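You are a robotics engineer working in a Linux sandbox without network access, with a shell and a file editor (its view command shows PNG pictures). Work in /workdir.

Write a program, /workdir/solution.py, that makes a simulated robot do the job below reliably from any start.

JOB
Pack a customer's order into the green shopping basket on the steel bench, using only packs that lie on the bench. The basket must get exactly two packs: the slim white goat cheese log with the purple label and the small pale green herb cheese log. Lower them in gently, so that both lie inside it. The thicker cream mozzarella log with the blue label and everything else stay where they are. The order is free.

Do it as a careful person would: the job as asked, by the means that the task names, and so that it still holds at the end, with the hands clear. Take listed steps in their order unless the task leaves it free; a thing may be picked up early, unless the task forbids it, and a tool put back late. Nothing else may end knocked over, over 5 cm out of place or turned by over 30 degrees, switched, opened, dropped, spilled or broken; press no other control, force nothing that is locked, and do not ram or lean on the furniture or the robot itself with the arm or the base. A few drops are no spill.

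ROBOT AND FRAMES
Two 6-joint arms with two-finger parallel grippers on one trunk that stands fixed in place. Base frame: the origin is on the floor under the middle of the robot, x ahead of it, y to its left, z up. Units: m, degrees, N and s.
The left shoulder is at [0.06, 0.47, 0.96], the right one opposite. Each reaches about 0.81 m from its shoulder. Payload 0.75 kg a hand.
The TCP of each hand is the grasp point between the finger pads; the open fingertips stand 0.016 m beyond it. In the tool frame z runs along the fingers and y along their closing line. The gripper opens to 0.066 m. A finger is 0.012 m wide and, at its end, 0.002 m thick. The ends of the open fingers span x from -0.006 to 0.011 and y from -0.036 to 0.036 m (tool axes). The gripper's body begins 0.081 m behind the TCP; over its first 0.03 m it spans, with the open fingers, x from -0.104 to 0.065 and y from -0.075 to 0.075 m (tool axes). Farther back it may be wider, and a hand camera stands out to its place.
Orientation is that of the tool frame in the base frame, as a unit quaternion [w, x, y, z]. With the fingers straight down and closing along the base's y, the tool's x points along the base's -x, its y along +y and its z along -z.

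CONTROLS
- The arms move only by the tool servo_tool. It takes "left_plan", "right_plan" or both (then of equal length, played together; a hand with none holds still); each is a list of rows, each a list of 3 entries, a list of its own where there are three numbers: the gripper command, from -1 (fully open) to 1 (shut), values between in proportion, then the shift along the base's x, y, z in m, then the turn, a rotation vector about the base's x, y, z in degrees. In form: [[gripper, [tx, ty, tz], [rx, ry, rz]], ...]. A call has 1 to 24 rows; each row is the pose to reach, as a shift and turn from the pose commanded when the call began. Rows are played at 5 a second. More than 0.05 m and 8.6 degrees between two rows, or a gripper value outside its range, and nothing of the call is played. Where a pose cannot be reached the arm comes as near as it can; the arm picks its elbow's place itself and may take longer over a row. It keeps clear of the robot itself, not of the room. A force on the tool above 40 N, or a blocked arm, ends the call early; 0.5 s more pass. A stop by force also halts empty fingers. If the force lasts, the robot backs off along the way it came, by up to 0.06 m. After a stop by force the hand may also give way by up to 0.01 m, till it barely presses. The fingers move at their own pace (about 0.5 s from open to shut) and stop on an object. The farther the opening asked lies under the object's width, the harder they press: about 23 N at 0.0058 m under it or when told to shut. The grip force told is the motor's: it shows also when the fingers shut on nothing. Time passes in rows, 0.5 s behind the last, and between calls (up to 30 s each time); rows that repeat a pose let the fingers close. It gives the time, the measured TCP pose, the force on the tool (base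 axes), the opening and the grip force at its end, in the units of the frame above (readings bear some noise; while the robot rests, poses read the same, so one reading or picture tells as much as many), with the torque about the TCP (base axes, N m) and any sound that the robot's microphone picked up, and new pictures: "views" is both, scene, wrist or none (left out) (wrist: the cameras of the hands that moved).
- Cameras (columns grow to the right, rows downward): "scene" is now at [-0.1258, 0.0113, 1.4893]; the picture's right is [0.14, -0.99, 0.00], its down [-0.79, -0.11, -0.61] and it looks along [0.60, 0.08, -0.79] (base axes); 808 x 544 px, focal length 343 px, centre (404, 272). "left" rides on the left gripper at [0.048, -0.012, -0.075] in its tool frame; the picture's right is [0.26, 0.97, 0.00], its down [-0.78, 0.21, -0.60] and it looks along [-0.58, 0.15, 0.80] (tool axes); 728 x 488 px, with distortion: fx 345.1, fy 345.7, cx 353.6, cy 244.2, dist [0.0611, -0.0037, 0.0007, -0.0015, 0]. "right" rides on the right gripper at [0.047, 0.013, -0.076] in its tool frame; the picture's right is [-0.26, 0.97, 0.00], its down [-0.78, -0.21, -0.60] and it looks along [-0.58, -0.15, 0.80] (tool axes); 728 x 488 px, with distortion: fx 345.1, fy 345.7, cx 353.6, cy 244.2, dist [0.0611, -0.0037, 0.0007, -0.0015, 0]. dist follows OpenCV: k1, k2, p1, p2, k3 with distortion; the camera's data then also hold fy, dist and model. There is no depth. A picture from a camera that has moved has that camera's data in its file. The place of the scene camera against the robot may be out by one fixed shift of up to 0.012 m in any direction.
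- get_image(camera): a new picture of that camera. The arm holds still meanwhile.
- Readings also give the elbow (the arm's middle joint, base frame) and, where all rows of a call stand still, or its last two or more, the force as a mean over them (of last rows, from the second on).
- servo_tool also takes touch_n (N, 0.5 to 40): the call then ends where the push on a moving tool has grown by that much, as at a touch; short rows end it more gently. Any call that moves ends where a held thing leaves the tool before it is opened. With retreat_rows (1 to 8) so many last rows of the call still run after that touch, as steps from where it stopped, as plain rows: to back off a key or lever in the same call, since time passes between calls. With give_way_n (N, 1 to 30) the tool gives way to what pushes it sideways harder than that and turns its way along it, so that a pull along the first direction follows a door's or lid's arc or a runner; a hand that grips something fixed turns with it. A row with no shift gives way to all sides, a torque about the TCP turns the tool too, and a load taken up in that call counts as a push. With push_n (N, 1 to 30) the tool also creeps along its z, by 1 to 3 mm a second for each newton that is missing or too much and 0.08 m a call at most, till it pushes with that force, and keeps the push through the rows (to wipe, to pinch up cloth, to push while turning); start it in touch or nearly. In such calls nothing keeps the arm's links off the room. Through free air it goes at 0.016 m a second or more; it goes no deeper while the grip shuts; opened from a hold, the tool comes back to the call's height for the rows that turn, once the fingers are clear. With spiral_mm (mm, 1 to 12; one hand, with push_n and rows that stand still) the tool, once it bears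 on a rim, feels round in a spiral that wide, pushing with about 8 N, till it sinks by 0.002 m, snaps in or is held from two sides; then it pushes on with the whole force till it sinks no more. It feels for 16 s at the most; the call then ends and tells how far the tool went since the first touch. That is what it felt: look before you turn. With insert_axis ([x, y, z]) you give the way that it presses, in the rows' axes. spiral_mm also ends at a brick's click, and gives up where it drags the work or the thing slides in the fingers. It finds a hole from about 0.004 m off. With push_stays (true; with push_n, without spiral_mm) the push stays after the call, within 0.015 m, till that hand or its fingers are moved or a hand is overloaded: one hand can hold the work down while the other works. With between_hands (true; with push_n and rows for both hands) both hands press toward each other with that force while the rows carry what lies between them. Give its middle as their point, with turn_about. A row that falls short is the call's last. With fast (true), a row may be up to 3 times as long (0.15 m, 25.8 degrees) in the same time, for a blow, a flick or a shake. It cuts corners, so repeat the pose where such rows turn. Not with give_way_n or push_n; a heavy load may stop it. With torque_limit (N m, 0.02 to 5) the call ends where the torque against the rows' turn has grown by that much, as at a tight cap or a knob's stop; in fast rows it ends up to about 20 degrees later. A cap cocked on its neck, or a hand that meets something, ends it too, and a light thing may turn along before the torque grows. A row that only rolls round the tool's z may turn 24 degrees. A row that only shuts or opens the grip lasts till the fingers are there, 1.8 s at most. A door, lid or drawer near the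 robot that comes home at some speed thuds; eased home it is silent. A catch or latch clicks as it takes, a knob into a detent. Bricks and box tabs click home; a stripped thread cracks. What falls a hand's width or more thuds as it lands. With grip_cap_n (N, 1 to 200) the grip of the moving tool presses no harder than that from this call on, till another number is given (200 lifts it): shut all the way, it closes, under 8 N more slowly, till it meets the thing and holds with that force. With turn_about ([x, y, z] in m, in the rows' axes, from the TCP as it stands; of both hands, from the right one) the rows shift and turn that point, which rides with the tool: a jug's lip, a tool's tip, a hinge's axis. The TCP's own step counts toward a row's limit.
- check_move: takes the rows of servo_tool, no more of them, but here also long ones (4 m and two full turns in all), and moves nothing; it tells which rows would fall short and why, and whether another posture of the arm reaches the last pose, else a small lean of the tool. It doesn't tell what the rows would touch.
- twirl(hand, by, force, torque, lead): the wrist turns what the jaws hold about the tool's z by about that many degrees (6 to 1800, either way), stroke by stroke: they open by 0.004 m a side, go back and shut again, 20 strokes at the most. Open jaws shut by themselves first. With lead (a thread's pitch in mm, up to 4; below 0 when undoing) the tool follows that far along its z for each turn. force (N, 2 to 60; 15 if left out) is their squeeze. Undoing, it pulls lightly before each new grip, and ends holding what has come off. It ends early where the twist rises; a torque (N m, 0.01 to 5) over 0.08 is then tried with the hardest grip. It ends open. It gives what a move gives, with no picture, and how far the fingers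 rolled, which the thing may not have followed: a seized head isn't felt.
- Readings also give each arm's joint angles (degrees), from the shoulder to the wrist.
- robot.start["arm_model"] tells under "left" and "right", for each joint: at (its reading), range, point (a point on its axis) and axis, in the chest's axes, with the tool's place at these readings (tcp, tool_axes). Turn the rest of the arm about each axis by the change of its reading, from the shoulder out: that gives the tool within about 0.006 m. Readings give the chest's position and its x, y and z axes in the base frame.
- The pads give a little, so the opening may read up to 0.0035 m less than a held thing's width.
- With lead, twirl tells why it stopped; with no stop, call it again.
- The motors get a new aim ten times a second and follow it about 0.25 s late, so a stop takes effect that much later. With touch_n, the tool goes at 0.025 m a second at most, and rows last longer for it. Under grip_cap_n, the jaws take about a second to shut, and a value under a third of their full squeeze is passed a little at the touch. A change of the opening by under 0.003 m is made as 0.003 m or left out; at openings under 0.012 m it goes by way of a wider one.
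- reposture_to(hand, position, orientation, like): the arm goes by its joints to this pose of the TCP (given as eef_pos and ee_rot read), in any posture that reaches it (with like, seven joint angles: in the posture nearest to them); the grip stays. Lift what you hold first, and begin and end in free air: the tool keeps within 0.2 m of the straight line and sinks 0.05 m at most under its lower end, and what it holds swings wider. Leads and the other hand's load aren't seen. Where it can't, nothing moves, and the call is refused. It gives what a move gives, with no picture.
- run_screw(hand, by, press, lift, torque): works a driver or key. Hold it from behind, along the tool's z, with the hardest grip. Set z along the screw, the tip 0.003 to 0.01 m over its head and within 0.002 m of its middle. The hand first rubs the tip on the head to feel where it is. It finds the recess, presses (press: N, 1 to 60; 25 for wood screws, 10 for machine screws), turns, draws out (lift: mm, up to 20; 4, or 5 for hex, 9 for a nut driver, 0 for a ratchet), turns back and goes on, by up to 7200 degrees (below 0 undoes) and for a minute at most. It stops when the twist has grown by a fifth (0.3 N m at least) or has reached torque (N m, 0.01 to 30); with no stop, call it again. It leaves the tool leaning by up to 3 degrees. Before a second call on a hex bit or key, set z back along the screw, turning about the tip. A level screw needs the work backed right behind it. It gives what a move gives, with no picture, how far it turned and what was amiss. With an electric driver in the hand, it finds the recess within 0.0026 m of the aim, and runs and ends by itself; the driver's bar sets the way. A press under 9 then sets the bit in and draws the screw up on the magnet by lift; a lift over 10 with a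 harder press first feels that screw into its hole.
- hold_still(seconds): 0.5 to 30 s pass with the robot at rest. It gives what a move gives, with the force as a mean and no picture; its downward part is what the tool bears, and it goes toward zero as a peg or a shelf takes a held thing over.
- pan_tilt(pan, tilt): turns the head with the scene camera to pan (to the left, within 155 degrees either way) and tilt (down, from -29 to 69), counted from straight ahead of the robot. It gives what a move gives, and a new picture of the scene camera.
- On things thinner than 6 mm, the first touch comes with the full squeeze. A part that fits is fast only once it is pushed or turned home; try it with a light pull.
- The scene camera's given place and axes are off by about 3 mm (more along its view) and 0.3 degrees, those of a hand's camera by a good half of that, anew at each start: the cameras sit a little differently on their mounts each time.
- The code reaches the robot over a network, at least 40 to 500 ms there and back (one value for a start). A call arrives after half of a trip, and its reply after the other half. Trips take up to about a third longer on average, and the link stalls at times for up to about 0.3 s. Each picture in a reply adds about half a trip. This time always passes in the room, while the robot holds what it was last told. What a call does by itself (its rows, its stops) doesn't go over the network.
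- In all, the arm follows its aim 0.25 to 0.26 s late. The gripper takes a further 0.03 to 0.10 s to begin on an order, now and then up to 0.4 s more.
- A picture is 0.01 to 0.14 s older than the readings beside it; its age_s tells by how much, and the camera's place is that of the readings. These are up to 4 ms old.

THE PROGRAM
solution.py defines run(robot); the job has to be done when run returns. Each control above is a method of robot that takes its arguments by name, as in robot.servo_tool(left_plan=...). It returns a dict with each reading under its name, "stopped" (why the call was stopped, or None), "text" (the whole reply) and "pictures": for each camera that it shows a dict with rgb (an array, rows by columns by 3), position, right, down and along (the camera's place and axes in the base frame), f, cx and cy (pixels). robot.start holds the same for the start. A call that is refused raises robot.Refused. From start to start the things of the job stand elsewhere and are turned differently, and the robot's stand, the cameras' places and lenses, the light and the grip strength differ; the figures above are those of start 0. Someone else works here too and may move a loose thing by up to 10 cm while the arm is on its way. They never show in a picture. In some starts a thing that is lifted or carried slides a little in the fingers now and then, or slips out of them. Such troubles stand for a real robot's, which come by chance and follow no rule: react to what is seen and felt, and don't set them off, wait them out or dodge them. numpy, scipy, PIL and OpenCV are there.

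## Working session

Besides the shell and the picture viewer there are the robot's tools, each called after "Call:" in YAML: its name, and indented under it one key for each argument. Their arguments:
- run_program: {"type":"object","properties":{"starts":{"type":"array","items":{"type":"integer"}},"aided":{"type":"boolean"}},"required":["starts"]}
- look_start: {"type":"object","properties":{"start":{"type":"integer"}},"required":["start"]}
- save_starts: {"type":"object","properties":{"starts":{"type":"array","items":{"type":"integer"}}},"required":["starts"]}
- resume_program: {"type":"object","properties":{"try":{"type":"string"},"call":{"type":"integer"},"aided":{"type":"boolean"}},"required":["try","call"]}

Start 0 reads:
time: 0.0
left_eef_pos: [0.3001, 0.4701, 1.1579]
left_ee_rot: [-0.004, 0.0, 1.0, 0.0]
left_wrist_force: [0.2, -0.3, 0.3]
left_moment: [0.0, -0.07, -0.02]
left_width: 0.0659
left_gripper_force: 0.0
left_joint angles: [-0.1, -19.3, 0.0, 90.8, 0.0, 108.9, -0.1]
left_elbow: [0.017, 0.4699, 1.2629]
right_eef_pos: [0.3005, -0.47, 1.1579]
right_ee_rot: [-0.003, -0.002, 1.0, -0.001]
right_wrist_force: [-0.2, -0.1, 0.2]
right_moment: [0.01, -0.01, -0.01]
right_width: 0.0659
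right_gripper_force: 0.0
right_joint angles: [0.1, -19.2, 0.0, 90.8, -0.1, 108.9, -0.2]
right_elbow: [0.0172, -0.47, 1.2631]
chest position: [-0.0002, -0.0001, 0.9599]
chest axes: [[1.0, 0.0, 0.0], [0.0, 1.0, 0.0], [0.0, 0.0, 1.0]]
head pan, tilt: [7.9, 52.5]
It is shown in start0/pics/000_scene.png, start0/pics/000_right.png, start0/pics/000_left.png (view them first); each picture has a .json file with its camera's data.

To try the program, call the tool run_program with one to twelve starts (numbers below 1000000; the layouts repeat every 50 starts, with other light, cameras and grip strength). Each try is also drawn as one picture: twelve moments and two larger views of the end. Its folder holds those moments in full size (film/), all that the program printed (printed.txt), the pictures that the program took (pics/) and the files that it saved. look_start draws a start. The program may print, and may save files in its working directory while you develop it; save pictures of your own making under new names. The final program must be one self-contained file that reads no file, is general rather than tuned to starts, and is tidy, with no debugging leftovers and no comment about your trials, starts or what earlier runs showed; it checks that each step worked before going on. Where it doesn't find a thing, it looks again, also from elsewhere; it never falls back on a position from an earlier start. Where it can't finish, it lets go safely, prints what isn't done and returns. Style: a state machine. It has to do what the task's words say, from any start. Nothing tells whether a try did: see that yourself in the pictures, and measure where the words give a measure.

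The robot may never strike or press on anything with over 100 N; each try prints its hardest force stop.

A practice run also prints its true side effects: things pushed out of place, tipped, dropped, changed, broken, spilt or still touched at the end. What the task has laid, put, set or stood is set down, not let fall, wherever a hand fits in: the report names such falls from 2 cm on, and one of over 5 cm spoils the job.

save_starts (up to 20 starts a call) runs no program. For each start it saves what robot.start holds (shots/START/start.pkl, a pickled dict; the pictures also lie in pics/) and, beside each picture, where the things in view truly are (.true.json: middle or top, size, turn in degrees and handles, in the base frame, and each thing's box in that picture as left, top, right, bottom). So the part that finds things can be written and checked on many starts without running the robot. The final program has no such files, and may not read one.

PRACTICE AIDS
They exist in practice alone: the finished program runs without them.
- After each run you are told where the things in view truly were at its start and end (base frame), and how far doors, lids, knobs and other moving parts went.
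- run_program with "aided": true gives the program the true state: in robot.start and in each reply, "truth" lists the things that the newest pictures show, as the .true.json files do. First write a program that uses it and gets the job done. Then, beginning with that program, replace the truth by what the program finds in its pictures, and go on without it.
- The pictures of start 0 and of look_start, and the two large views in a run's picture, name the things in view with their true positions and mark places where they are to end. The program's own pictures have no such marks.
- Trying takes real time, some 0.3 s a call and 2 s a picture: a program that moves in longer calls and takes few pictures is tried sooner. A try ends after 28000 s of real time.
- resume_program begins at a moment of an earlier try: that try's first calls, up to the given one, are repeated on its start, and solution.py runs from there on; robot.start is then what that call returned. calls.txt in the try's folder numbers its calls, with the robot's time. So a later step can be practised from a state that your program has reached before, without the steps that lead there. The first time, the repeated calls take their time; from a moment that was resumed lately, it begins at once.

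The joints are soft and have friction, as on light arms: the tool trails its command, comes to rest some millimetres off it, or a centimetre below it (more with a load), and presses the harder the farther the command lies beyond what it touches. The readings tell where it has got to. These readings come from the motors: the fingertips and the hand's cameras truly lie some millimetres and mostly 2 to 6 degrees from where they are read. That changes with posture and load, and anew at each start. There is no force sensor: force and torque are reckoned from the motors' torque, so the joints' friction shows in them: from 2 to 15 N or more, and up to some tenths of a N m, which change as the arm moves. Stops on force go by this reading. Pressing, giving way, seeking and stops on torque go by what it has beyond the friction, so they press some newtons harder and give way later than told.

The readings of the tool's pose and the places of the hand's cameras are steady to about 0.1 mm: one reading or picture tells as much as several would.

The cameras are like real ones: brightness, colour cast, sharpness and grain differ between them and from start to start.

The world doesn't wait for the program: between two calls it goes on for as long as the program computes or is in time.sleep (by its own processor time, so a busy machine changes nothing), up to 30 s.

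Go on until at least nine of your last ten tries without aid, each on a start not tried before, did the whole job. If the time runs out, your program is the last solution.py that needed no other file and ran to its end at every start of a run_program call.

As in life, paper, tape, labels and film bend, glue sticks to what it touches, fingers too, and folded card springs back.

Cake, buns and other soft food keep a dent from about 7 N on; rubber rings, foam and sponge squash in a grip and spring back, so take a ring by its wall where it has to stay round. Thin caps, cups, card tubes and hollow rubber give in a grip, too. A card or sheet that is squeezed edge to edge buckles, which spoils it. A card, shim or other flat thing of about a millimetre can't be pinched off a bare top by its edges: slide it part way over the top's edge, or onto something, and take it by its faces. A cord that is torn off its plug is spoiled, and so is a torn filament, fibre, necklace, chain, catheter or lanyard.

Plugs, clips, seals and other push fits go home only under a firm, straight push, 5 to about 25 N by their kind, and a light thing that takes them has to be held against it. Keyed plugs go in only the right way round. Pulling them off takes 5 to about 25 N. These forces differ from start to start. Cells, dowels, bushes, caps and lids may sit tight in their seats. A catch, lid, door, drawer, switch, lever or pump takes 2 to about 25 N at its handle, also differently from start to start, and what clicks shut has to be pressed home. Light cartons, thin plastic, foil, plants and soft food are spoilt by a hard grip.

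```bash
cd /workdir; ls -laR . | head -50; cat start0/pics/*.json; nproc; python3 -c "import cv2, scipy, numpy; print(cv2.__version__, scipy.__version__, numpy.__version__)"; pip list 2>/dev/null
```

```text
.:
total 16
drwxr-xr-x  4 agent agent 4096 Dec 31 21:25 .
drwxr-xr-x 22 root  root  4096 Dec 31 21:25 ..
drwxr-xr-x  2 agent agent 4096 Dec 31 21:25 pics
drwxr-xr-x  3 agent agent 4096 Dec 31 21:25 start0

./pics:
total 8
drwxr-xr-x 2 agent agent 4096 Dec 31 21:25 .
drwxr-xr-x 4 agent agent 4096 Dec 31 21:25 ..

./start0:
total 12
drwxr-xr-x 3 agent agent 4096 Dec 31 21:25 .
drwxr-xr-x 4 agent agent 4096 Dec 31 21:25 ..
drwxr-xr-x 2 agent agent 4096 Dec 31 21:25 pics

./start0/pics:
total 1508
drwxr-xr-x 2 agent agent   4096 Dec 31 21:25 .
drwxr-xr-x 3 agent agent   4096 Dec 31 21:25 ..
-rw-r--r-- 1 agent agent    274 Jan  1  1970 000_left.json
-rw-r--r-- 1 agent agent 465207 Jan  1  1970 000_left.png
-rw-r--r-- 1 agent agent    278 Jan  1  1970 000_right.json
-rw-r--r-- 1 agent agent 435927 Jan  1  1970 000_right.png
-rw-r--r-- 1 agent agent    199 Jan  1  1970 000_scene.json
-rw-r--r-- 1 agent agent 617648 Jan  1  1970 000_scene.png
{"position": [0.2524, 0.458, 1.234], "right": [-0.256, 0.9667, 0.0015], "down": [0.7805, 0.2057, 0.5902], "along": [0.5702, 0.1523, -0.8073], "f": 345.1, "cx": 353.6, "cy": 244.2, "fy": 345.7, "dist": [0.0611, -0.0037, 0.0007, -0.0015, 0], "model": "radial", "age_s": 0.021}{"position": [0.255, -0.458, 1.2337], "right": [0.2528, 0.9675, -0.0035], "down": [0.7807, -0.2019, 0.5914], "along": [0.5715, -0.1523, -0.8065], "f": 345.1, "cx": 353.6, "cy": 244.2, "fy": 345.7, "dist": [0.0611, -0.0037, 0.0007, -0.0015, 0], "model": "radial", "age_s": 0.027}{"position": [-0.1258, 0.0113, 1.4893], "right": [0.1368, -0.9906, 0.0], "down": [-0.7859,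 -0.1086, -0.6088], "along": [0.6031, 0.0833, -0.7933], "f": 343.2, "cx": 404.0, "cy": 272.0, "age_s": 0.053}2
4.12.0 1.16.1 2.3.5
```

View /workdir/start0/pics/000_scene.png

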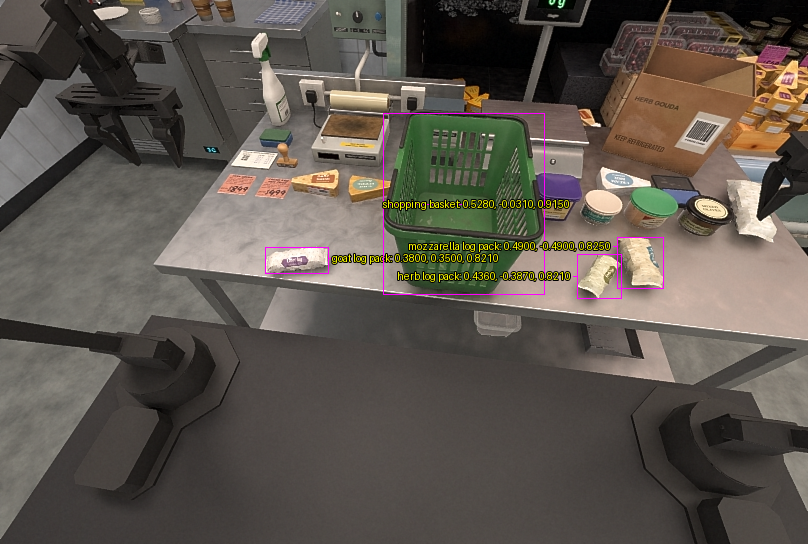

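View /workdir/start0/pics/000_right.png

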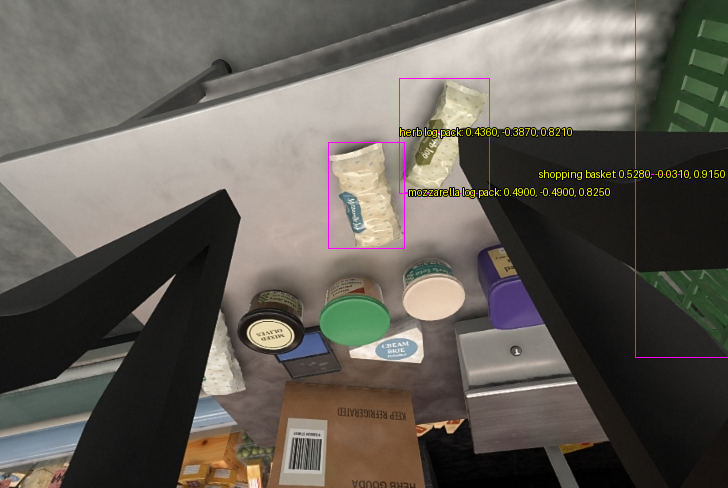

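View /workdir/start0/pics/000_left.png

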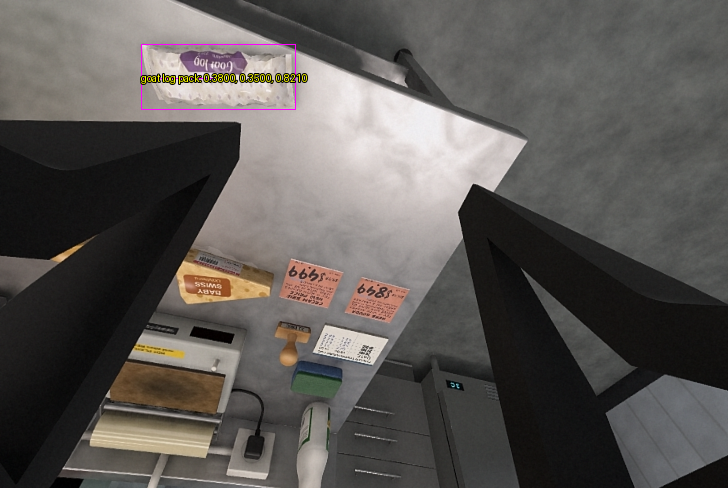

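Call:
save_starts:
  starts: [0,1,2,3,4,5,6,7,8,9,10,11,12,13,14,15,16,17,18,19]

```text
shots/0: start.pkl, pics/000_scene.true.json, pics/000_right.true.json, pics/000_left.true.json
shots/1: start.pkl, pics/000_scene.true.json, pics/000_right.true.json, pics/000_left.true.json
shots/2: start.pkl, pics/000_scene.true.json, pics/000_right.true.json, pics/000_left.true.json
shots/3: start.pkl, pics/000_scene.true.json, pics/000_right.true.json, pics/000_left.true.json
shots/4: start.pkl, pics/000_scene.true.json, pics/000_right.true.json, pics/000_left.true.json
shots/5: start.pkl, pics/000_scene.true.json, pics/000_right.true.json, pics/000_left.true.json
shots/6: start.pkl, pics/000_scene.true.json, pics/000_right.true.json, pics/000_left.true.json
shots/7: start.pkl, pics/000_scene.true.json, pics/000_right.true.json, pics/000_left.true.json
shots/8: start.pkl, pics/000_scene.true.json, pics/000_right.true.json, pics/000_left.true.json
shots/9: start.pkl, pics/000_scene.true.json, pics/000_right.true.json, pics/000_left.true.json
shots/10: start.pkl, pics/000_scene.true.json, pics/000_right.true.json, pics/000_left.true.json
shots/11: start.pkl, pics/000_scene.true.json, pics/000_right.true.json, pics/000_left.true.json
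shots/12: start.pkl, pics/000_scene.true.json, pics/000_right.true.json, pics/000_left.true.json
shots/13: start.pkl, pics/000_scene.true.json, pics/000_right.true.json, pics/000_left.true.json
shots/14: start.pkl, pics/000_scene.true.json, pics/000_right.true.json, pics/000_left.true.json
shots/15: start.pkl, pics/000_scene.true.json, pics/000_right.true.json, pics/000_left.true.json
shots/16: start.pkl, pics/000_scene.true.json, pics/000_right.true.json, pics/000_left.true.json
shots/17: start.pkl, pics/000_scene.true.json, pics/000_right.true.json, pics/000_left.true.json
shots/18: start.pkl, pics/000_scene.true.json, pics/000_right.true.json, pics/000_left.true.json
shots/19: start.pkl, pics/000_scene.true.json, pics/000_right.true.json, pics/000_left.true.json
```

```bash
cd /workdir; ls shots/0 shots/0/pics; cat shots/0/pics/*.true.json; python3 -c "
import pickle
d=pickle.load(open('shots/0/start.pkl','rb'))
for k,v in d.items():
    if k=='pictures':
        for c,p in v.items(): print(c,{a:(b if a!='rgb' else b.shape) for a,b in p.items()})
    else: print(k,repr(v))
"
```

```text
shots/0:
pics
start.pkl

shots/0/pics:
000_left.json
000_left.png
000_left.true.json
000_right.json
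000_right.png
000_right.true.json
000_scene.json
000_scene.png
000_scene.true.json
{"time_s": 0.0, "things": [{"name": "goat log pack", "centre": [0.38, 0.35, 0.821], "size": [0.15, 0.05, 0.042], "yaw": -73.0, "tilt": 0, "foot_top_z": [0.8, 0.842], "box": [141, 44, 295, 109]}, {"name": "shopping basket", "centre": [0.528, -0.031, 0.915], "size": [0.43, 0.3, 0.23], "yaw": -179.0, "tilt": 0, "foot_top_z": [0.8, 1.03]}, {"name": "herb log pack", "centre": [0.436, -0.387, 0.821], "size": [0.13, 0.05, 0.042], "yaw": -34.0, "tilt": 0, "foot_top_z": [0.8, 0.842]}, {"name": "mozzarella log pack", "centre": [0.49, -0.49, 0.825], "size": [0.15, 0.064, 0.05], "yaw": 0.0, "tilt": 0, "foot_top_z": [0.8, 0.85]}]}{"time_s": 0.0, "things": [{"name": "goat log pack", "centre": [0.38, 0.35, 0.821], "size": [0.15, 0.05, 0.042], "yaw": -73.0, "tilt": 0, "foot_top_z": [0.8, 0.842]}, {"name": "shopping basket", "centre": [0.528, -0.031, 0.915], "size": [0.43, 0.3, 0.23], "yaw": -179.0, "tilt": 0, "foot_top_z": [0.8, 1.03], "box": [635, -14, 739, 357]}, {"name": "herb log pack", "centre": [0.436, -0.387, 0.821], "size": [0.13, 0.05, 0.042], "yaw": -34.0, "tilt": 0, "foot_top_z": [0.8, 0.842], "box": [399, 78, 489, 193]}, {"name": "mozzarella log pack", "centre": [0.49, -0.49, 0.825], "size": [0.15, 0.064, 0.05], "yaw": 0.0, "tilt": 0, "foot_top_z": [0.8, 0.85], "box": [328, 142, 404, 248]}]}{"time_s": 0.0, "things": [{"name": "goat log pack", "centre": [0.38, 0.35, 0.821], "size": [0.15, 0.05, 0.042], "yaw": -73.0, "tilt": 0, "foot_top_z": [0.8, 0.842], "box": [265, 247, 328, 273]}, {"name": "shopping basket", "centre": [0.528, -0.031, 0.915], "size": [0.43, 0.3, 0.23], "yaw": -179.0, "tilt": 0, "foot_top_z": [0.8, 1.03], "box": [383, 113, 544, 294]}, {"name": "herb log pack", "centre": [0.436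, -0.387, 0.821], "size": [0.13, 0.05, 0.042], "yaw": -34.0, "tilt": 0, "foot_top_z": [0.8, 0.842], "box": [577, 254, 621, 298]}, {"name": "mozzarella log pack", "centre": [0.49, -0.49, 0.825], "size": [0.15, 0.064, 0.05], "yaw": 0.0, "tilt": 0, "foot_top_z": [0.8, 0.85], "box": [617, 237, 663, 288]}]}stopped None
text 'time: 0.0\nleft_eef_pos: [0.3001, 0.4701, 1.1579]\nleft_ee_rot: [-0.004, 0.0, 1.0, 0.0]\nleft_wrist_force: [0.2, -0.3, 0.3]\nleft_moment: [0.0, -0.07, -0.02]\nleft_width: 0.0659\nleft_gripper_force: 0.0\nleft_joint angles: [-0.1, -19.3, 0.0, 90.8, 0.0, 108.9, -0.1]\nleft_elbow: [0.017, 0.4699, 1.2629]\nright_eef_pos: [0.3005, -0.47, 1.1579]\nright_ee_rot: [-0.003, -0.002, 1.0, -0.001]\nright_wrist_force: [-0.2, -0.1, 0.2]\nright_moment: [0.01, -0.01, -0.01]\nright_width: 0.0659\nright_gripper_force: 0.0\nright_joint angles: [0.1, -19.2, 0.0, 90.8, -0.1, 108.9, -0.2]\nright_elbow: [0.0172, -0.47, 1.2631]\nchest position: [-0.0002, -0.0001, 0.9599]\nchest axes: [[1.0, 0.0, 0.0], [0.0, 1.0, 0.0], [0.0, 0.0, 1.0]]\nhead pan, tilt: [7.9, 52.5]'
time 0.0
left_eef_pos [0.3001, 0.4701, 1.1579]
left_ee_rot [-0.004, 0.0, 1.0, 0.0]
left_wrist_force [0.2, -0.3, 0.3]
left_moment [0.0, -0.07, -0.02]
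left_width 0.0659
left_gripper_force 0.0
left_joint angles [-0.1, -19.3, 0.0, 90.8, 0.0, 108.9, -0.1]
left_elbow [0.017, 0.4699, 1.2629]
right_eef_pos [0.3005, -0.47, 1.1579]
right_ee_rot [-0.003, -0.002, 1.0, -0.001]
right_wrist_force [-0.2, -0.1, 0.2]
right_moment [0.01, -0.01, -0.01]
right_width 0.0659
right_gripper_force 0.0
right_joint angles [0.1, -19.2, 0.0, 90.8, -0.1, 108.9, -0.2]
right_elbow [0.0172, -0.47, 1.2631]
chest position [-0.0002, -0.0001, 0.9599]
chest axes [[1.0, 0.0, 0.0], [0.0, 1.0, 0.0], [0.0, 0.0, 1.0]]
head pan, tilt [7.9, 52.5]
scene {'position': array([-0.1258,  0.0113,  1.4893]), 'right': array([ 0.1368, -0.9906,  0.    ]), 'down': array([-0.7859, -0.1086, -0.6088]), 'along': array([ 0.6031,  0.0833, -0.7933]), 'f': 343.2, 'cx': 404.0, 'cy': 272.0, 'age_s': 0.053, 'rgb': (544, 808, 3)}
right {'position': array([ 0.255 , -0.458 ,  1.2337]), 'right': array([ 0.2528,  0.9675, -0.0035]), 'down': array([ 0.7807, -0.2019,  0.5914]), 'along': array([ 0.5715, -0.1523, -0.8065]), 'f': 345.1, 'cx': 353.6, 'cy': 244.2, 'fy': 345.7, 'dist': array([ 0.0611, -0.0037,  0.0007, -0.0015,  0.    ]), 'model': 'radial', 'age_s': 0.027, 'rgb': (488, 728, 3)}
left {'position': array([0.2524, 0.458 , 1.234 ]), 'right': array([-0.256 ,  0.9667,  0.0015]), 'down': array([0.7805, 0.2057, 0.5902]), 'along': array([ 0.5702,  0.1523, -0.8073]), 'f': 345.1, 'cx': 353.6, 'cy': 244.2, 'fy': 345.7, 'dist': array([ 0.0611, -0.0037,  0.0007, -0.0015,  0.    ]), 'model': 'radial', 'age_s': 0.021, 'rgb': (488, 728, 3)}
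arm_model {'left': {'at': [-0.05, -19.27, 0.0, 90.84, 0.02, 108.94, -0.11], 'range': [[-175.0, 175.0], [-104.0, 70.0], [0.0, 0.0], [2.0, 178.0], [-175.0, 175.0], [-105.0, 126.0], [-175.0, 175.0]], 'point': [[0.06, 0.47, -0.048], [0.06, 0.47, 0.0], [0.06, 0.47, 0.0], [0.0172, 0.47, 0.3028], [0.2069, 0.4701, 0.3661], [0.3018, 0.4702, 0.3977], [0.3009, 0.4702, 0.293]], 'axis': [[0.0, 0.0, -1.0], [-0.0009, 1.0, 0.0], [0.0, 0.0, 0.0], [-0.0009, 1.0, 0.0], [-0.9487, -0.0008, -0.3162], [-0.0007, 1.0, -0.0004], [0.0088, 0.0004, 1.0]], 'slides': [False, False, False, False, False, False, False], 'tcp': [0.3001, 0.4701, 0.198], 'tool_axes': [[-1.0, 0.0004, 0.008], [0.0004, 1.0, -0.0004], [-0.008, -0.0004, -1.0]]}, 'right': {'at': [0.08, -19.24, 0.0, 90.8, -0.09, 108.87, -0.16], 'range': [[-175.0, 175.0], [-104.0, 70.0], [0.0, 0.0], [2.0, 178.0], [-175.0, 175.0], [-105.0, 126.0], [-175.0, 175.0]], 'point': [[0.06, -0.47, -0.0481], [0.06, -0.47, 0.0], [0.06, -0.47, 0.0], [0.0174, -0.4701, 0.3029], [0.2071, -0.4698, 0.3661], [0.302, -0.4697, 0.3978], [0.3012, -0.4698, 0.293]], 'axis': [[0.0, 0.0, 1.0], [-0.0014, 1.0, 0.0], [0.0, 0.0, 0.0], [-0.0014, 1.0, 0.0], [0.9487, 0.0013, 0.3163], [-0.0009, 1.0, -0.0015], [-0.0076, -0.0015, -1.0]], 'slides': [False, False, False, False, False, False, False], 'tcp': [0.3005, -0.47, 0.198], 'tool_axes': [[-1.0, -0.0028, 0.0068], [-0.0028, 1.0, -0.0015], [-0.0068, -0.0015, -1.0]]}}
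```

```bash
cd /workdir; cat > summ.py <<'E'
import json,sys,pickle,glob,os
for s in sorted(int(x) for x in os.listdir('shots')):
    t=json.load(open(f'shots/{s}/pics/000_scene.true.json'))
    d=pickle.load(open(f'shots/{s}/start.pkl','rb'))
    print(s, d['head pan, tilt'], d['chest position'], d['left_eef_pos'], d['pictures']['scene']['f'])
    for th in t['things']: print('    ',th['name'],th['centre'],th['size'],th['yaw'],th['foot_top_z'], 'box' in th)
E
python3 summ.py
python3 -c "
from PIL import Image
for k in range(0,20,4):
    M=Image.new('RGB',(1616,1088))
    for i in range(4):
        M.paste(Image.open(f'shots/{k+i}/pics/000_scene.png'),((i%2)*808,(i//2)*544))
    M.save(f'/tmp/m{k}.png')
"
```

```text
0 [7.9, 52.5] [-0.0002, -0.0001, 0.9599] [0.3001, 0.4701, 1.1579] 343.2
     goat log pack [0.38, 0.35, 0.821] [0.15, 0.05, 0.042] -73.0 [0.8, 0.842] True
     shopping basket [0.528, -0.031, 0.915] [0.43, 0.3, 0.23] -179.0 [0.8, 1.03] True
     herb log pack [0.436, -0.387, 0.821] [0.13, 0.05, 0.042] -34.0 [0.8, 0.842] True
     mozzarella log pack [0.49, -0.49, 0.825] [0.15, 0.064, 0.05] 0.0 [0.8, 0.85] True
1 [2.4, 52.4] [-0.0, 0.0, 0.9601] [0.3001, 0.4697, 1.1584] 377.1
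     goat log pack [0.378, 0.313, 0.821] [0.15, 0.05, 0.042] 63.0 [0.8, 0.842] True
     shopping basket [0.42, -0.02, 0.915] [0.43, 0.3, 0.23] -90.0 [0.8, 1.03] True
     herb log pack [0.339, -0.388, 0.821] [0.13, 0.05, 0.042] -159.0 [0.8, 0.842] TrueTraceback (most recent call last):
  File "/workdir/summ.py", line 6, in <module>
    for th in t['things']: print('    ',th['name'],th['centre'],th['size'],th['yaw'],th['foot_top_z'], 'box' in th)
                                                                ~~^^^^^^^^
KeyError: 'size'
```

View /tmp/m0.png

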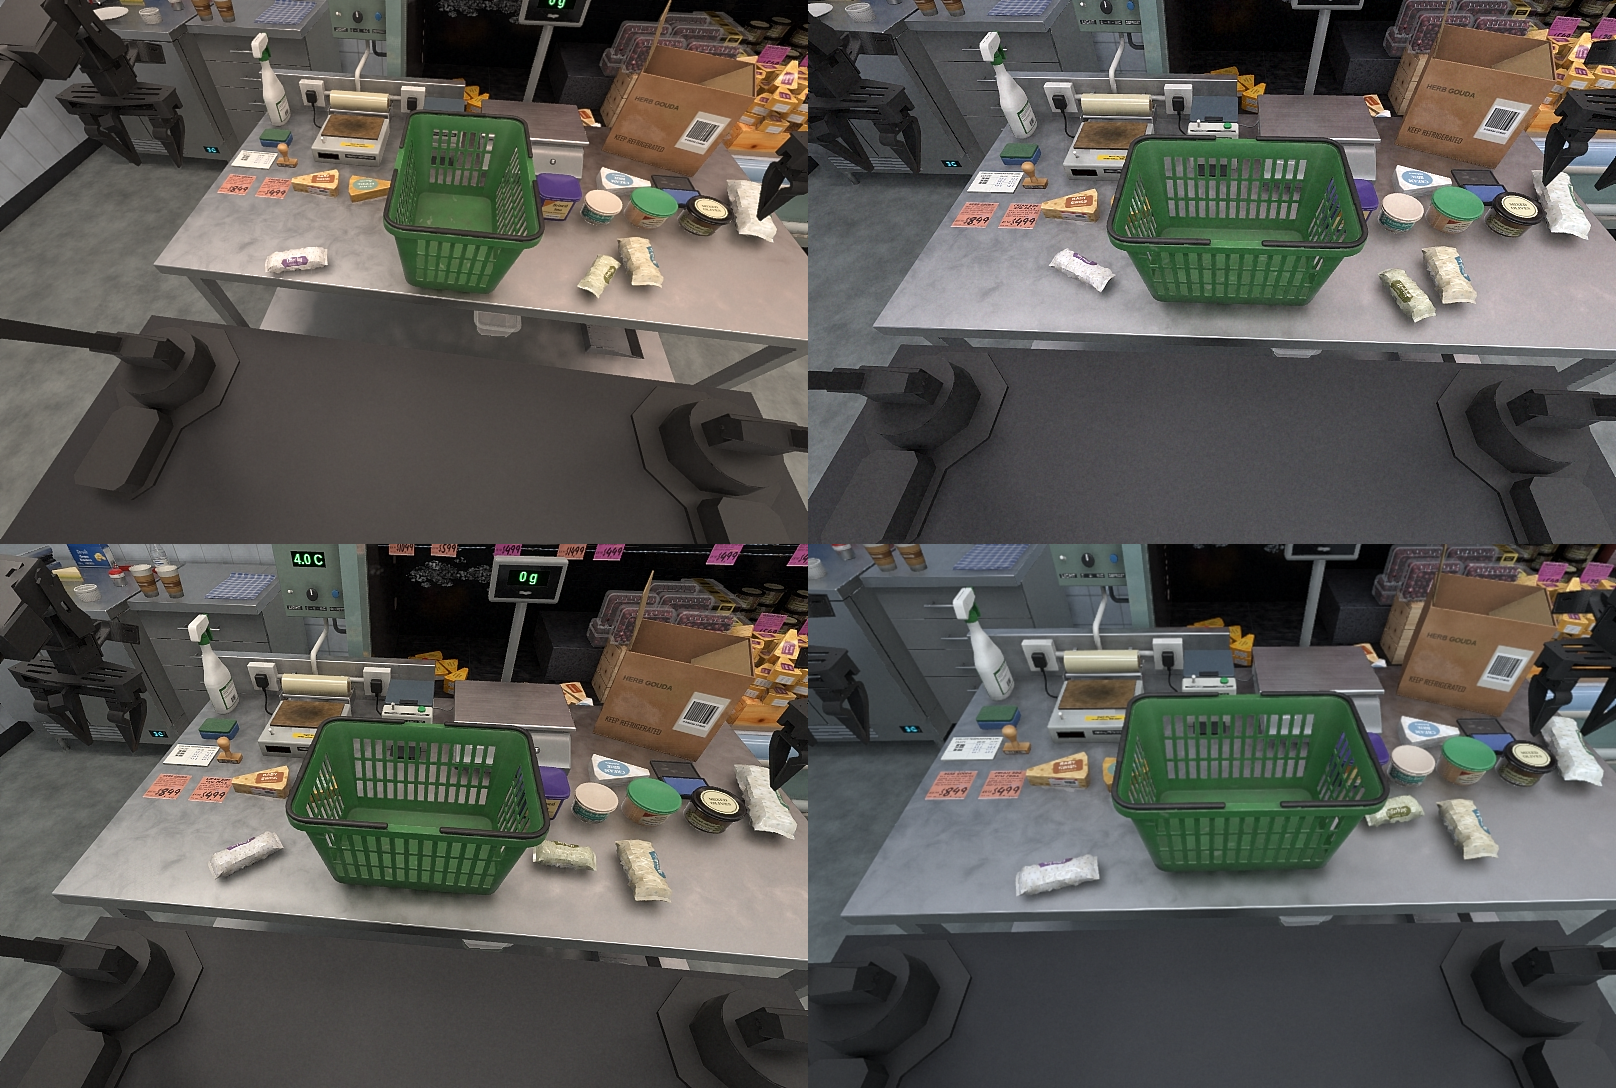

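View /tmp/m4.png

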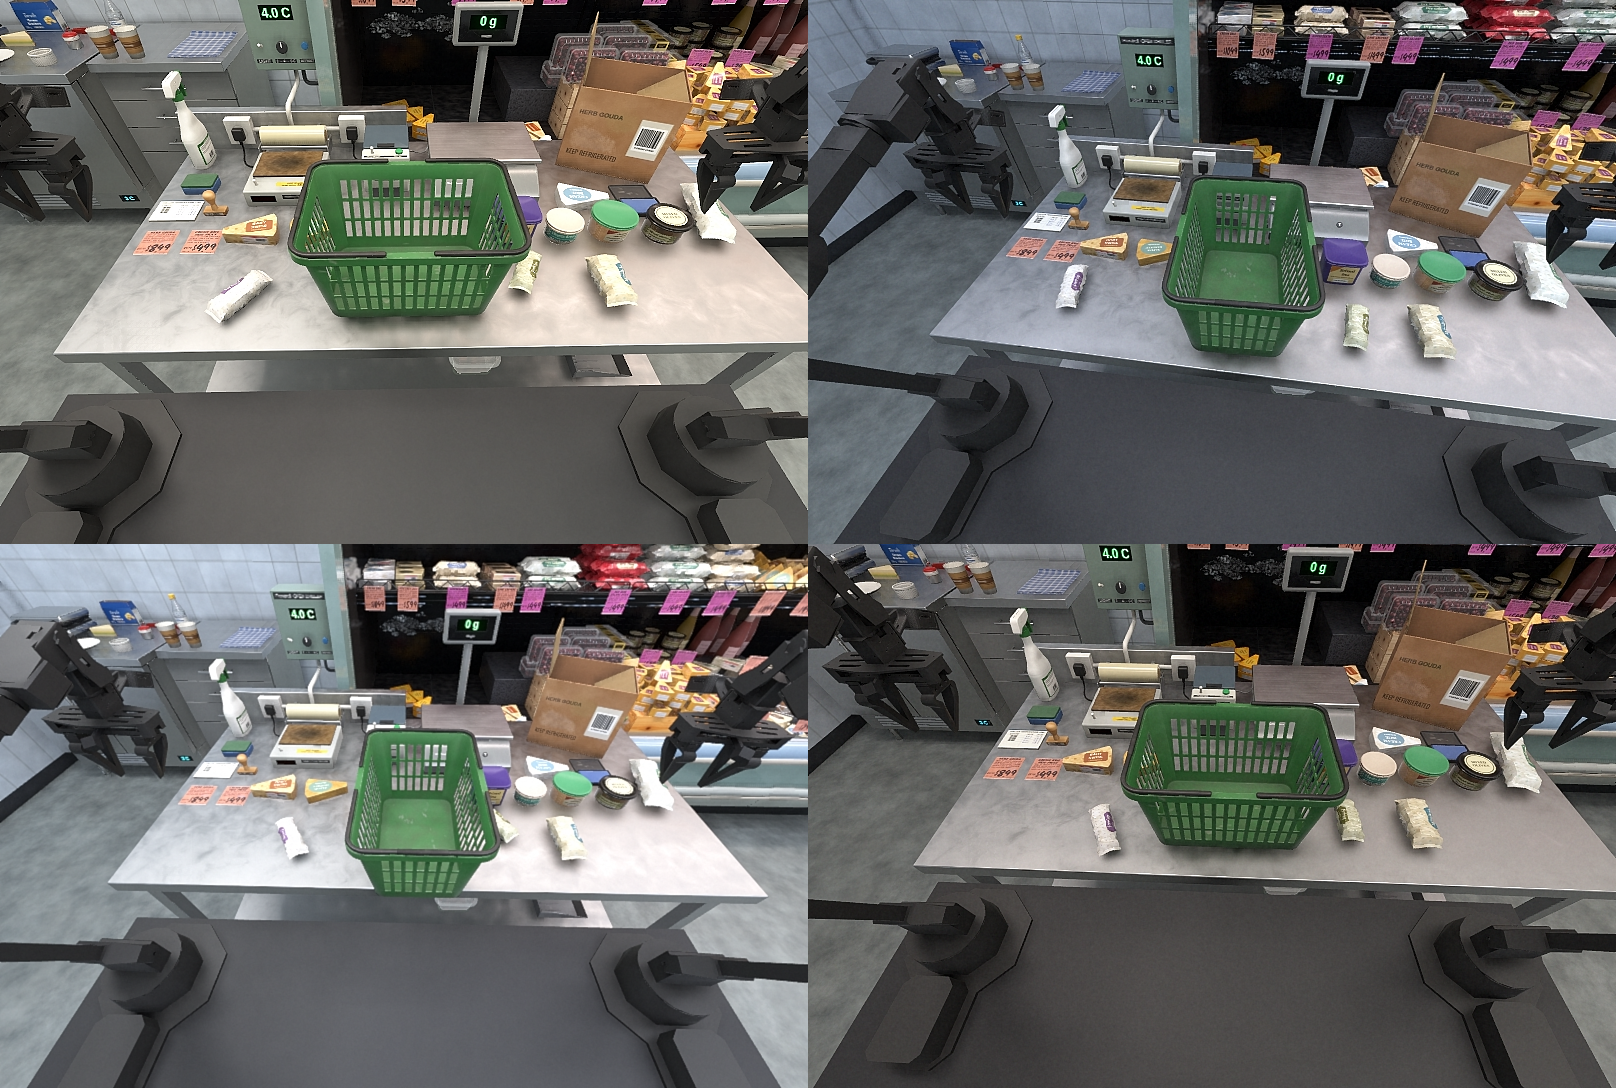

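```bash
cd /workdir; cat shots/1/pics/000_scene.true.json; echo; cat > summ.py <<'E'
import json,sys,pickle,glob,os
for s in sorted(int(x) for x in os.listdir('shots')):
    T={}
    for c in ['scene','left','right']:
        t=json.load(open(f'shots/{s}/pics/000_{c}.true.json'))
        for th in t['things']: T.setdefault(th['name'],{}).update(th)
    d=pickle.load(open(f'shots/{s}/start.pkl','rb'))
    print(s, d['head pan, tilt'], d['pictures']['scene']['f'], ' | '.join(f"{n[:4]} {th.get('centre',th.get('top'))} {th.get('yaw')}" for n,th in sorted(T.items())))
E
python3 summ.py
```

```text
{"time_s": 0.0, "things": [{"name": "goat log pack", "centre": [0.378, 0.313, 0.821], "size": [0.15, 0.05, 0.042], "yaw": 63.0, "tilt": 0, "foot_top_z": [0.8, 0.842], "box": [241, 248, 307, 292]}, {"name": "shopping basket", "centre": [0.42, -0.02, 0.915], "size": [0.43, 0.3, 0.23], "yaw": -90.0, "tilt": 0, "foot_top_z": [0.8, 1.03], "box": [299, 138, 560, 306]}, {"name": "herb log pack", "centre": [0.339, -0.388, 0.821], "size": [0.13, 0.05, 0.042], "yaw": -159.0, "tilt": 0, "foot_top_z": [0.8, 0.842], "box": [569, 268, 628, 323]}, {"name": "shopping basket right handle", "centre": [0.421, -0.182, 1.034], "handles": [[0.42, -0.229, 1.034]], "moves": "turns", "axis": [1.0, 0.0, 0.0], "pivot": [0.42, -0.06, 1.034], "now": 90.0, "shut_open": [90.0, -12.0], "box": [448, 136, 560, 249]}, {"name": "mozzarella log pack", "centre": [0.39, -0.49, 0.825], "size": [0.15, 0.064, 0.05], "yaw": 0.0, "tilt": 0, "foot_top_z": [0.8, 0.85], "box": [613, 246, 669, 304]}, {"name": "shopping basket left handle", "centre": [0.421, 0.142, 1.034], "handles": [[0.42, 0.189, 1.034]], "moves": "turns", "axis": [-1.0, 0.0, 0.0], "pivot": [0.42, 0.02, 1.034], "now": 90.0, "shut_open": [90.0, -12.0], "box": [298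, 134, 408, 245]}, {"name": "tub lid", "centre": [0.57, -0.43, 0.851], "size": [0.096, 0.096, 0.01], "yaw": -90.0, "tilt": 0, "foot_top_z": [0.846, 0.856], "box": [573, 193, 616, 223]}, {"name": "tub lid", "centre": [0.58, -0.56, 0.86], "size": [0.114, 0.114, 0.01], "yaw": -80.0, "tilt": 0, "foot_top_z": [0.855, 0.865], "box": [623, 186, 676, 221]}, {"name": "tub lid", "centre": [0.575, -0.3, 0.885], "size": [0.112, 0.104, 0.01], "yaw": -90.0, "tilt": 0, "foot_top_z": [0.88, 0.89], "box": [518, 179, 571, 211]}, {"name": "herb feta tub", "centre": [0.57, -0.43, 0.826], "size": [0.09, 0.09, 0.053], "yaw": -90.0, "tilt": 0, "foot_top_z": [0.8, 0.853], "box": [570, 209, 607, 234]}, {"name": "grated parmesan tub", "centre": [0.58, -0.56, 0.831], "size": [0.108, 0.108, 0.062], "yaw": -80.0, "tilt": 0, "foot_top_z": [0.8, 0.862], "box": [617, 202, 666, 234]}, {"name": "spare price tag", "centre": [0.56, 0.52, 0.801], "size": [0.088, 0.09, 0.002], "yaw": -90.0, "tilt": 0, "foot_top_z": [0.8, 0.802], "box": [190, 203, 234, 229]}, {"name": "expired brined feta tub", "centre": [0.575, -0.3, 0.843], "size": [0.106, 0.098, 0.087], "yaw": -90.0, "tilt": 0, "foot_top_z": [0.8, 0.887], "box": [514, 193, 564, 232]}]}
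0 [7.9, 52.5] 343.2 goat [0.38, 0.35, 0.821] -73.0 | herb [0.436, -0.387, 0.821] -34.0 | mozz [0.49, -0.49, 0.825] 0.0 | shop [0.528, -0.031, 0.915] -179.0
1 [2.4, 52.4] 377.1 expi [0.575, -0.3, 0.843] -90.0 | goat [0.378, 0.313, 0.821] 63.0 | grat [0.58, -0.56, 0.831] -80.0 | herb [0.57, -0.43, 0.826] -90.0 | herb [0.339, -0.388, 0.821] -159.0 | mozz [0.39, -0.49, 0.825] 0.0 | shop [0.42, -0.02, 0.915] -90.0 | shop [0.421, 0.142, 1.034] None | shop [0.421, -0.182, 1.034] None | spar [0.56, 0.52, 0.801] -90.0 | tub  [0.575, -0.3, 0.885] -90.0
2 [5.7, 46.9] 387.0 fres [0.578, 0.441, 0.818] -80.0 | goat [0.353, 0.396, 0.821] 129.0 | grat [0.58, -0.51, 0.831] -80.0 | herb [0.57, -0.38, 0.826] -90.0 | herb [0.414, -0.287, 0.821] 85.0 | mozz [0.39, -0.44, 0.825] 0.0 | shop [0.42, 0.03, 0.915] -90.0 | shop [0.421, 0.192, 1.034] None | shop [0.421, -0.132, 1.034] None | tub  [0.575, -0.25, 0.885] -90.0
3 [-1.5, 49.5] 409.5 expi [0.575, -0.35, 0.843] -90.0 | goat [0.297, 0.282, 0.821] 103.0 | herb [0.57, -0.48, 0.826] -90.0 | herb [0.443, -0.402, 0.821] -79.0 | mozz [0.39, -0.54, 0.825] 0.0 | shop [0.42, -0.07, 0.915] -90.0 | shop [0.421, 0.092, 1.034] None | shop [0.421, -0.232, 1.034] None | spar [0.56, 0.47, 0.801] -90.0 | tub  [0.58, -0.61, 0.86] -80.0
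4 [-1.2, 48.2] 375.3 goat [0.415, 0.363, 0.821] 143.0 | herb [0.475, -0.302, 0.821] -25.0 | mozz [0.44, -0.49, 0.825] 0.0 | shop [0.47, -0.02, 0.915] -90.0 | shop [0.471, 0.142, 1.034] None | shop [0.471, -0.182, 1.034] None | tub  [0.62, -0.43, 0.851] -90.0
5 [7.7, 46.3] 330.6 fres [0.578, 0.441, 0.818] -80.0 | goat [0.415, 0.471, 0.821] 10.0 | grat [0.58, -0.51, 0.831] -80.0 | herb [0.57, -0.38, 0.826] -90.0 | herb [0.383, -0.269, 0.821] -11.0 | mozz [0.39, -0.44, 0.825] 0.0 | shop [0.451, 0.021, 0.915] 2.0 | tub  [0.575, -0.25, 0.885] -90.0
6 [1.2, 46.7] 307.0 goat [0.428, 0.331, 0.821] -148.0 | herb [0.49, -0.258, 0.821] 34.0 | mozz [0.44, -0.44, 0.825] 0.0 | shop [0.432, -0.025, 0.915] 0.0 | tub  [0.62, -0.38, 0.851] -90.0
7 [2.1, 52.1] 329.2 fres [0.578, 0.391, 0.818] -80.0 | goat [0.343, 0.288, 0.821] 24.0 | grat [0.58, -0.56, 0.831] -80.0 | herb [0.57, -0.43, 0.826] -90.0 | herb [0.396, -0.32, 0.821] 179.0 | mozz [0.39, -0.49, 0.825] 0.0 | shop [0.42, -0.02, 0.915] -90.0 | shop [0.421, 0.142, 1.034] None | shop [0.421, -0.182, 1.034] None | spar [0.56, 0.52, 0.801] -90.0 | tub  [0.575, -0.3, 0.885] -90.0
8 [-7.6, 52.5] 360.6 expi [0.575, -0.3, 0.843] -90.0 | fres [0.578, 0.391, 0.818] -80.0 | goat [0.364, 0.363, 0.821] -57.0 | grat [0.58, -0.56, 0.831] -80.0 | herb [0.57, -0.43, 0.826] -90.0 | herb [0.419, -0.387, 0.821] 7.0 | mozz [0.39, -0.49, 0.825] 0.0 | shop [0.42, -0.02, 0.915] -90.0 | shop [0.421, 0.142, 1.034] None | shop [0.421, -0.182, 1.034] None | spar [0.56, 0.52, 0.801] -90.0 | tub  [0.575, -0.3, 0.885] -90.0
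9 [-2.2, 43.0] 414.4 goat [0.396, 0.233, 0.821] -165.0 | herb [0.463, -0.398, 0.821] 50.0 | shop [0.47, -0.07, 0.915] -90.0 | shop [0.471, 0.092, 1.034] None | shop [0.471, -0.232, 1.034] None
10 [-6.2, 48.4] 371.8 goat [0.5, 0.329, 0.821] -88.0 | herb [0.379, -0.357, 0.821] -82.0 | mozz [0.44, -0.49, 0.825] 0.0 | shop [0.47, -0.02, 0.915] -90.0 | shop [0.471, 0.142, 1.034] None | shop [0.471, -0.182, 1.034] None | tub  [0.63, -0.56, 0.86] -80.0
11 [2.3, 48.2] 352.9 expi [0.575, -0.35, 0.843] -90.0 | goat [0.357, 0.267, 0.821] 58.0 | herb [0.57, -0.48, 0.826] -90.0 | herb [0.42, -0.412, 0.821] 5.0 | mozz [0.39, -0.54, 0.825] 0.0 | shop [0.445, -0.111, 0.915] 3.0 | shop [0.283, -0.119, 1.034] None | spar [0.56, 0.47, 0.801] -90.0 | tub  [0.58, -0.61, 0.86] -80.0
12 [-1.4, 42.3] 400.9 goat [0.424, 0.301, 0.821] 43.0 | herb [0.486, -0.359, 0.821] 81.0 | mozz [0.44, -0.49, 0.825] 0.0 | shop [0.47, -0.02, 0.915] -90.0 | shop [0.471, 0.142, 1.034] None | shop [0.471, -0.182, 1.034] None | tub  [0.62, -0.43, 0.851] -90.0
13 [2.2, 40.9] 388.8 fres [0.578, 0.441, 0.818] -80.0 | goat [0.377, 0.317, 0.821] 23.0 | grat [0.58, -0.51, 0.831] -80.0 | herb [0.57, -0.38, 0.826] -90.0 | herb [0.333, -0.294, 0.821] 28.0 | mozz [0.39, -0.44, 0.825] 0.0 | shop [0.42, 0.03, 0.915] -90.0 | shop [0.421, 0.192, 1.034] None | shop [0.421, -0.132, 1.034] None | tub  [0.575, -0.25, 0.885] -90.0
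14 [-17.3, 44.4] 406.9 goat [0.442, 0.231, 0.821] -10.0 | herb [0.32, -0.371, 0.821] 104.0 | shop [0.47, -0.07, 0.915] -90.0 | shop [0.471, 0.092, 1.034] None | shop [0.471, -0.232, 1.034] None
15 [-0.4, 45.3] 383.7 goat [0.4, 0.349, 0.821] 57.0 | grat [0.58, -0.56, 0.831] -80.0 | herb [0.57, -0.43, 0.826] -90.0 | herb [0.439, -0.31, 0.821] 31.0 | mozz [0.39, -0.49, 0.825] 0.0 | shop [0.441, -0.041, 0.915] 3.0 | shop [0.279, -0.047, 1.034] None | spar [0.56, 0.52, 0.801] -90.0 | tub  [0.575, -0.3, 0.885] -90.0
16 [-1.9, 38.2] 405.3 goat [0.406, 0.39, 0.821] 40.0 | herb [0.396, -0.332, 0.821] -83.0 | mozz [0.44, -0.49, 0.825] 0.0 | shop [0.47, -0.02, 0.915] -90.0 | shop [0.471, 0.142, 1.034] None | shop [0.471, -0.182, 1.034] None | tub  [0.62, -0.43, 0.851] -90.0
17 [3.9, 45.9] 373.2 fres [0.578, 0.391, 0.818] -80.0 | goat [0.367, 0.427, 0.821] 67.0 | grat [0.58, -0.56, 0.831] -80.0 | herb [0.57, -0.43, 0.826] -90.0 | herb [0.441, -0.319, 0.821] -41.0 | mozz [0.39, -0.49, 0.825] 0.0 | shop [0.42, -0.02, 0.915] -90.0 | shop [0.421, 0.142, 1.034] None | shop [0.421, -0.182, 1.034] None | spar [0.56, 0.52, 0.801] -90.0 | tub  [0.575, -0.3, 0.885] -90.0
18 [-1.4, 46.9] 413.1 goat [0.427, 0.311, 0.821] 44.0 | grat [0.58, -0.56, 0.831] -80.0 | herb [0.57, -0.43, 0.826] -90.0 | herb [0.286, -0.317, 0.821] 24.0 | mozz [0.39, -0.49, 0.825] 0.0 | shop [0.406, -0.048, 0.915] 176.0 | spar [0.56, 0.52, 0.801] -90.0 | tub  [0.575, -0.3, 0.885] -90.0
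19 [7.5, 46.1] 336.1 fres [0.578, 0.441, 0.818] -80.0 | goat [0.377, 0.473, 0.821] -177.0 | grat [0.58, -0.51, 0.831] -80.0 | herb [0.57, -0.38, 0.826] -90.0 | herb [0.305, -0.277, 0.821] 7.0 | mozz [0.39, -0.44, 0.825] 0.0 | shop [0.425, -0.01, 0.915] -177.0 | tub  [0.575, -0.25, 0.885] -90.0
```

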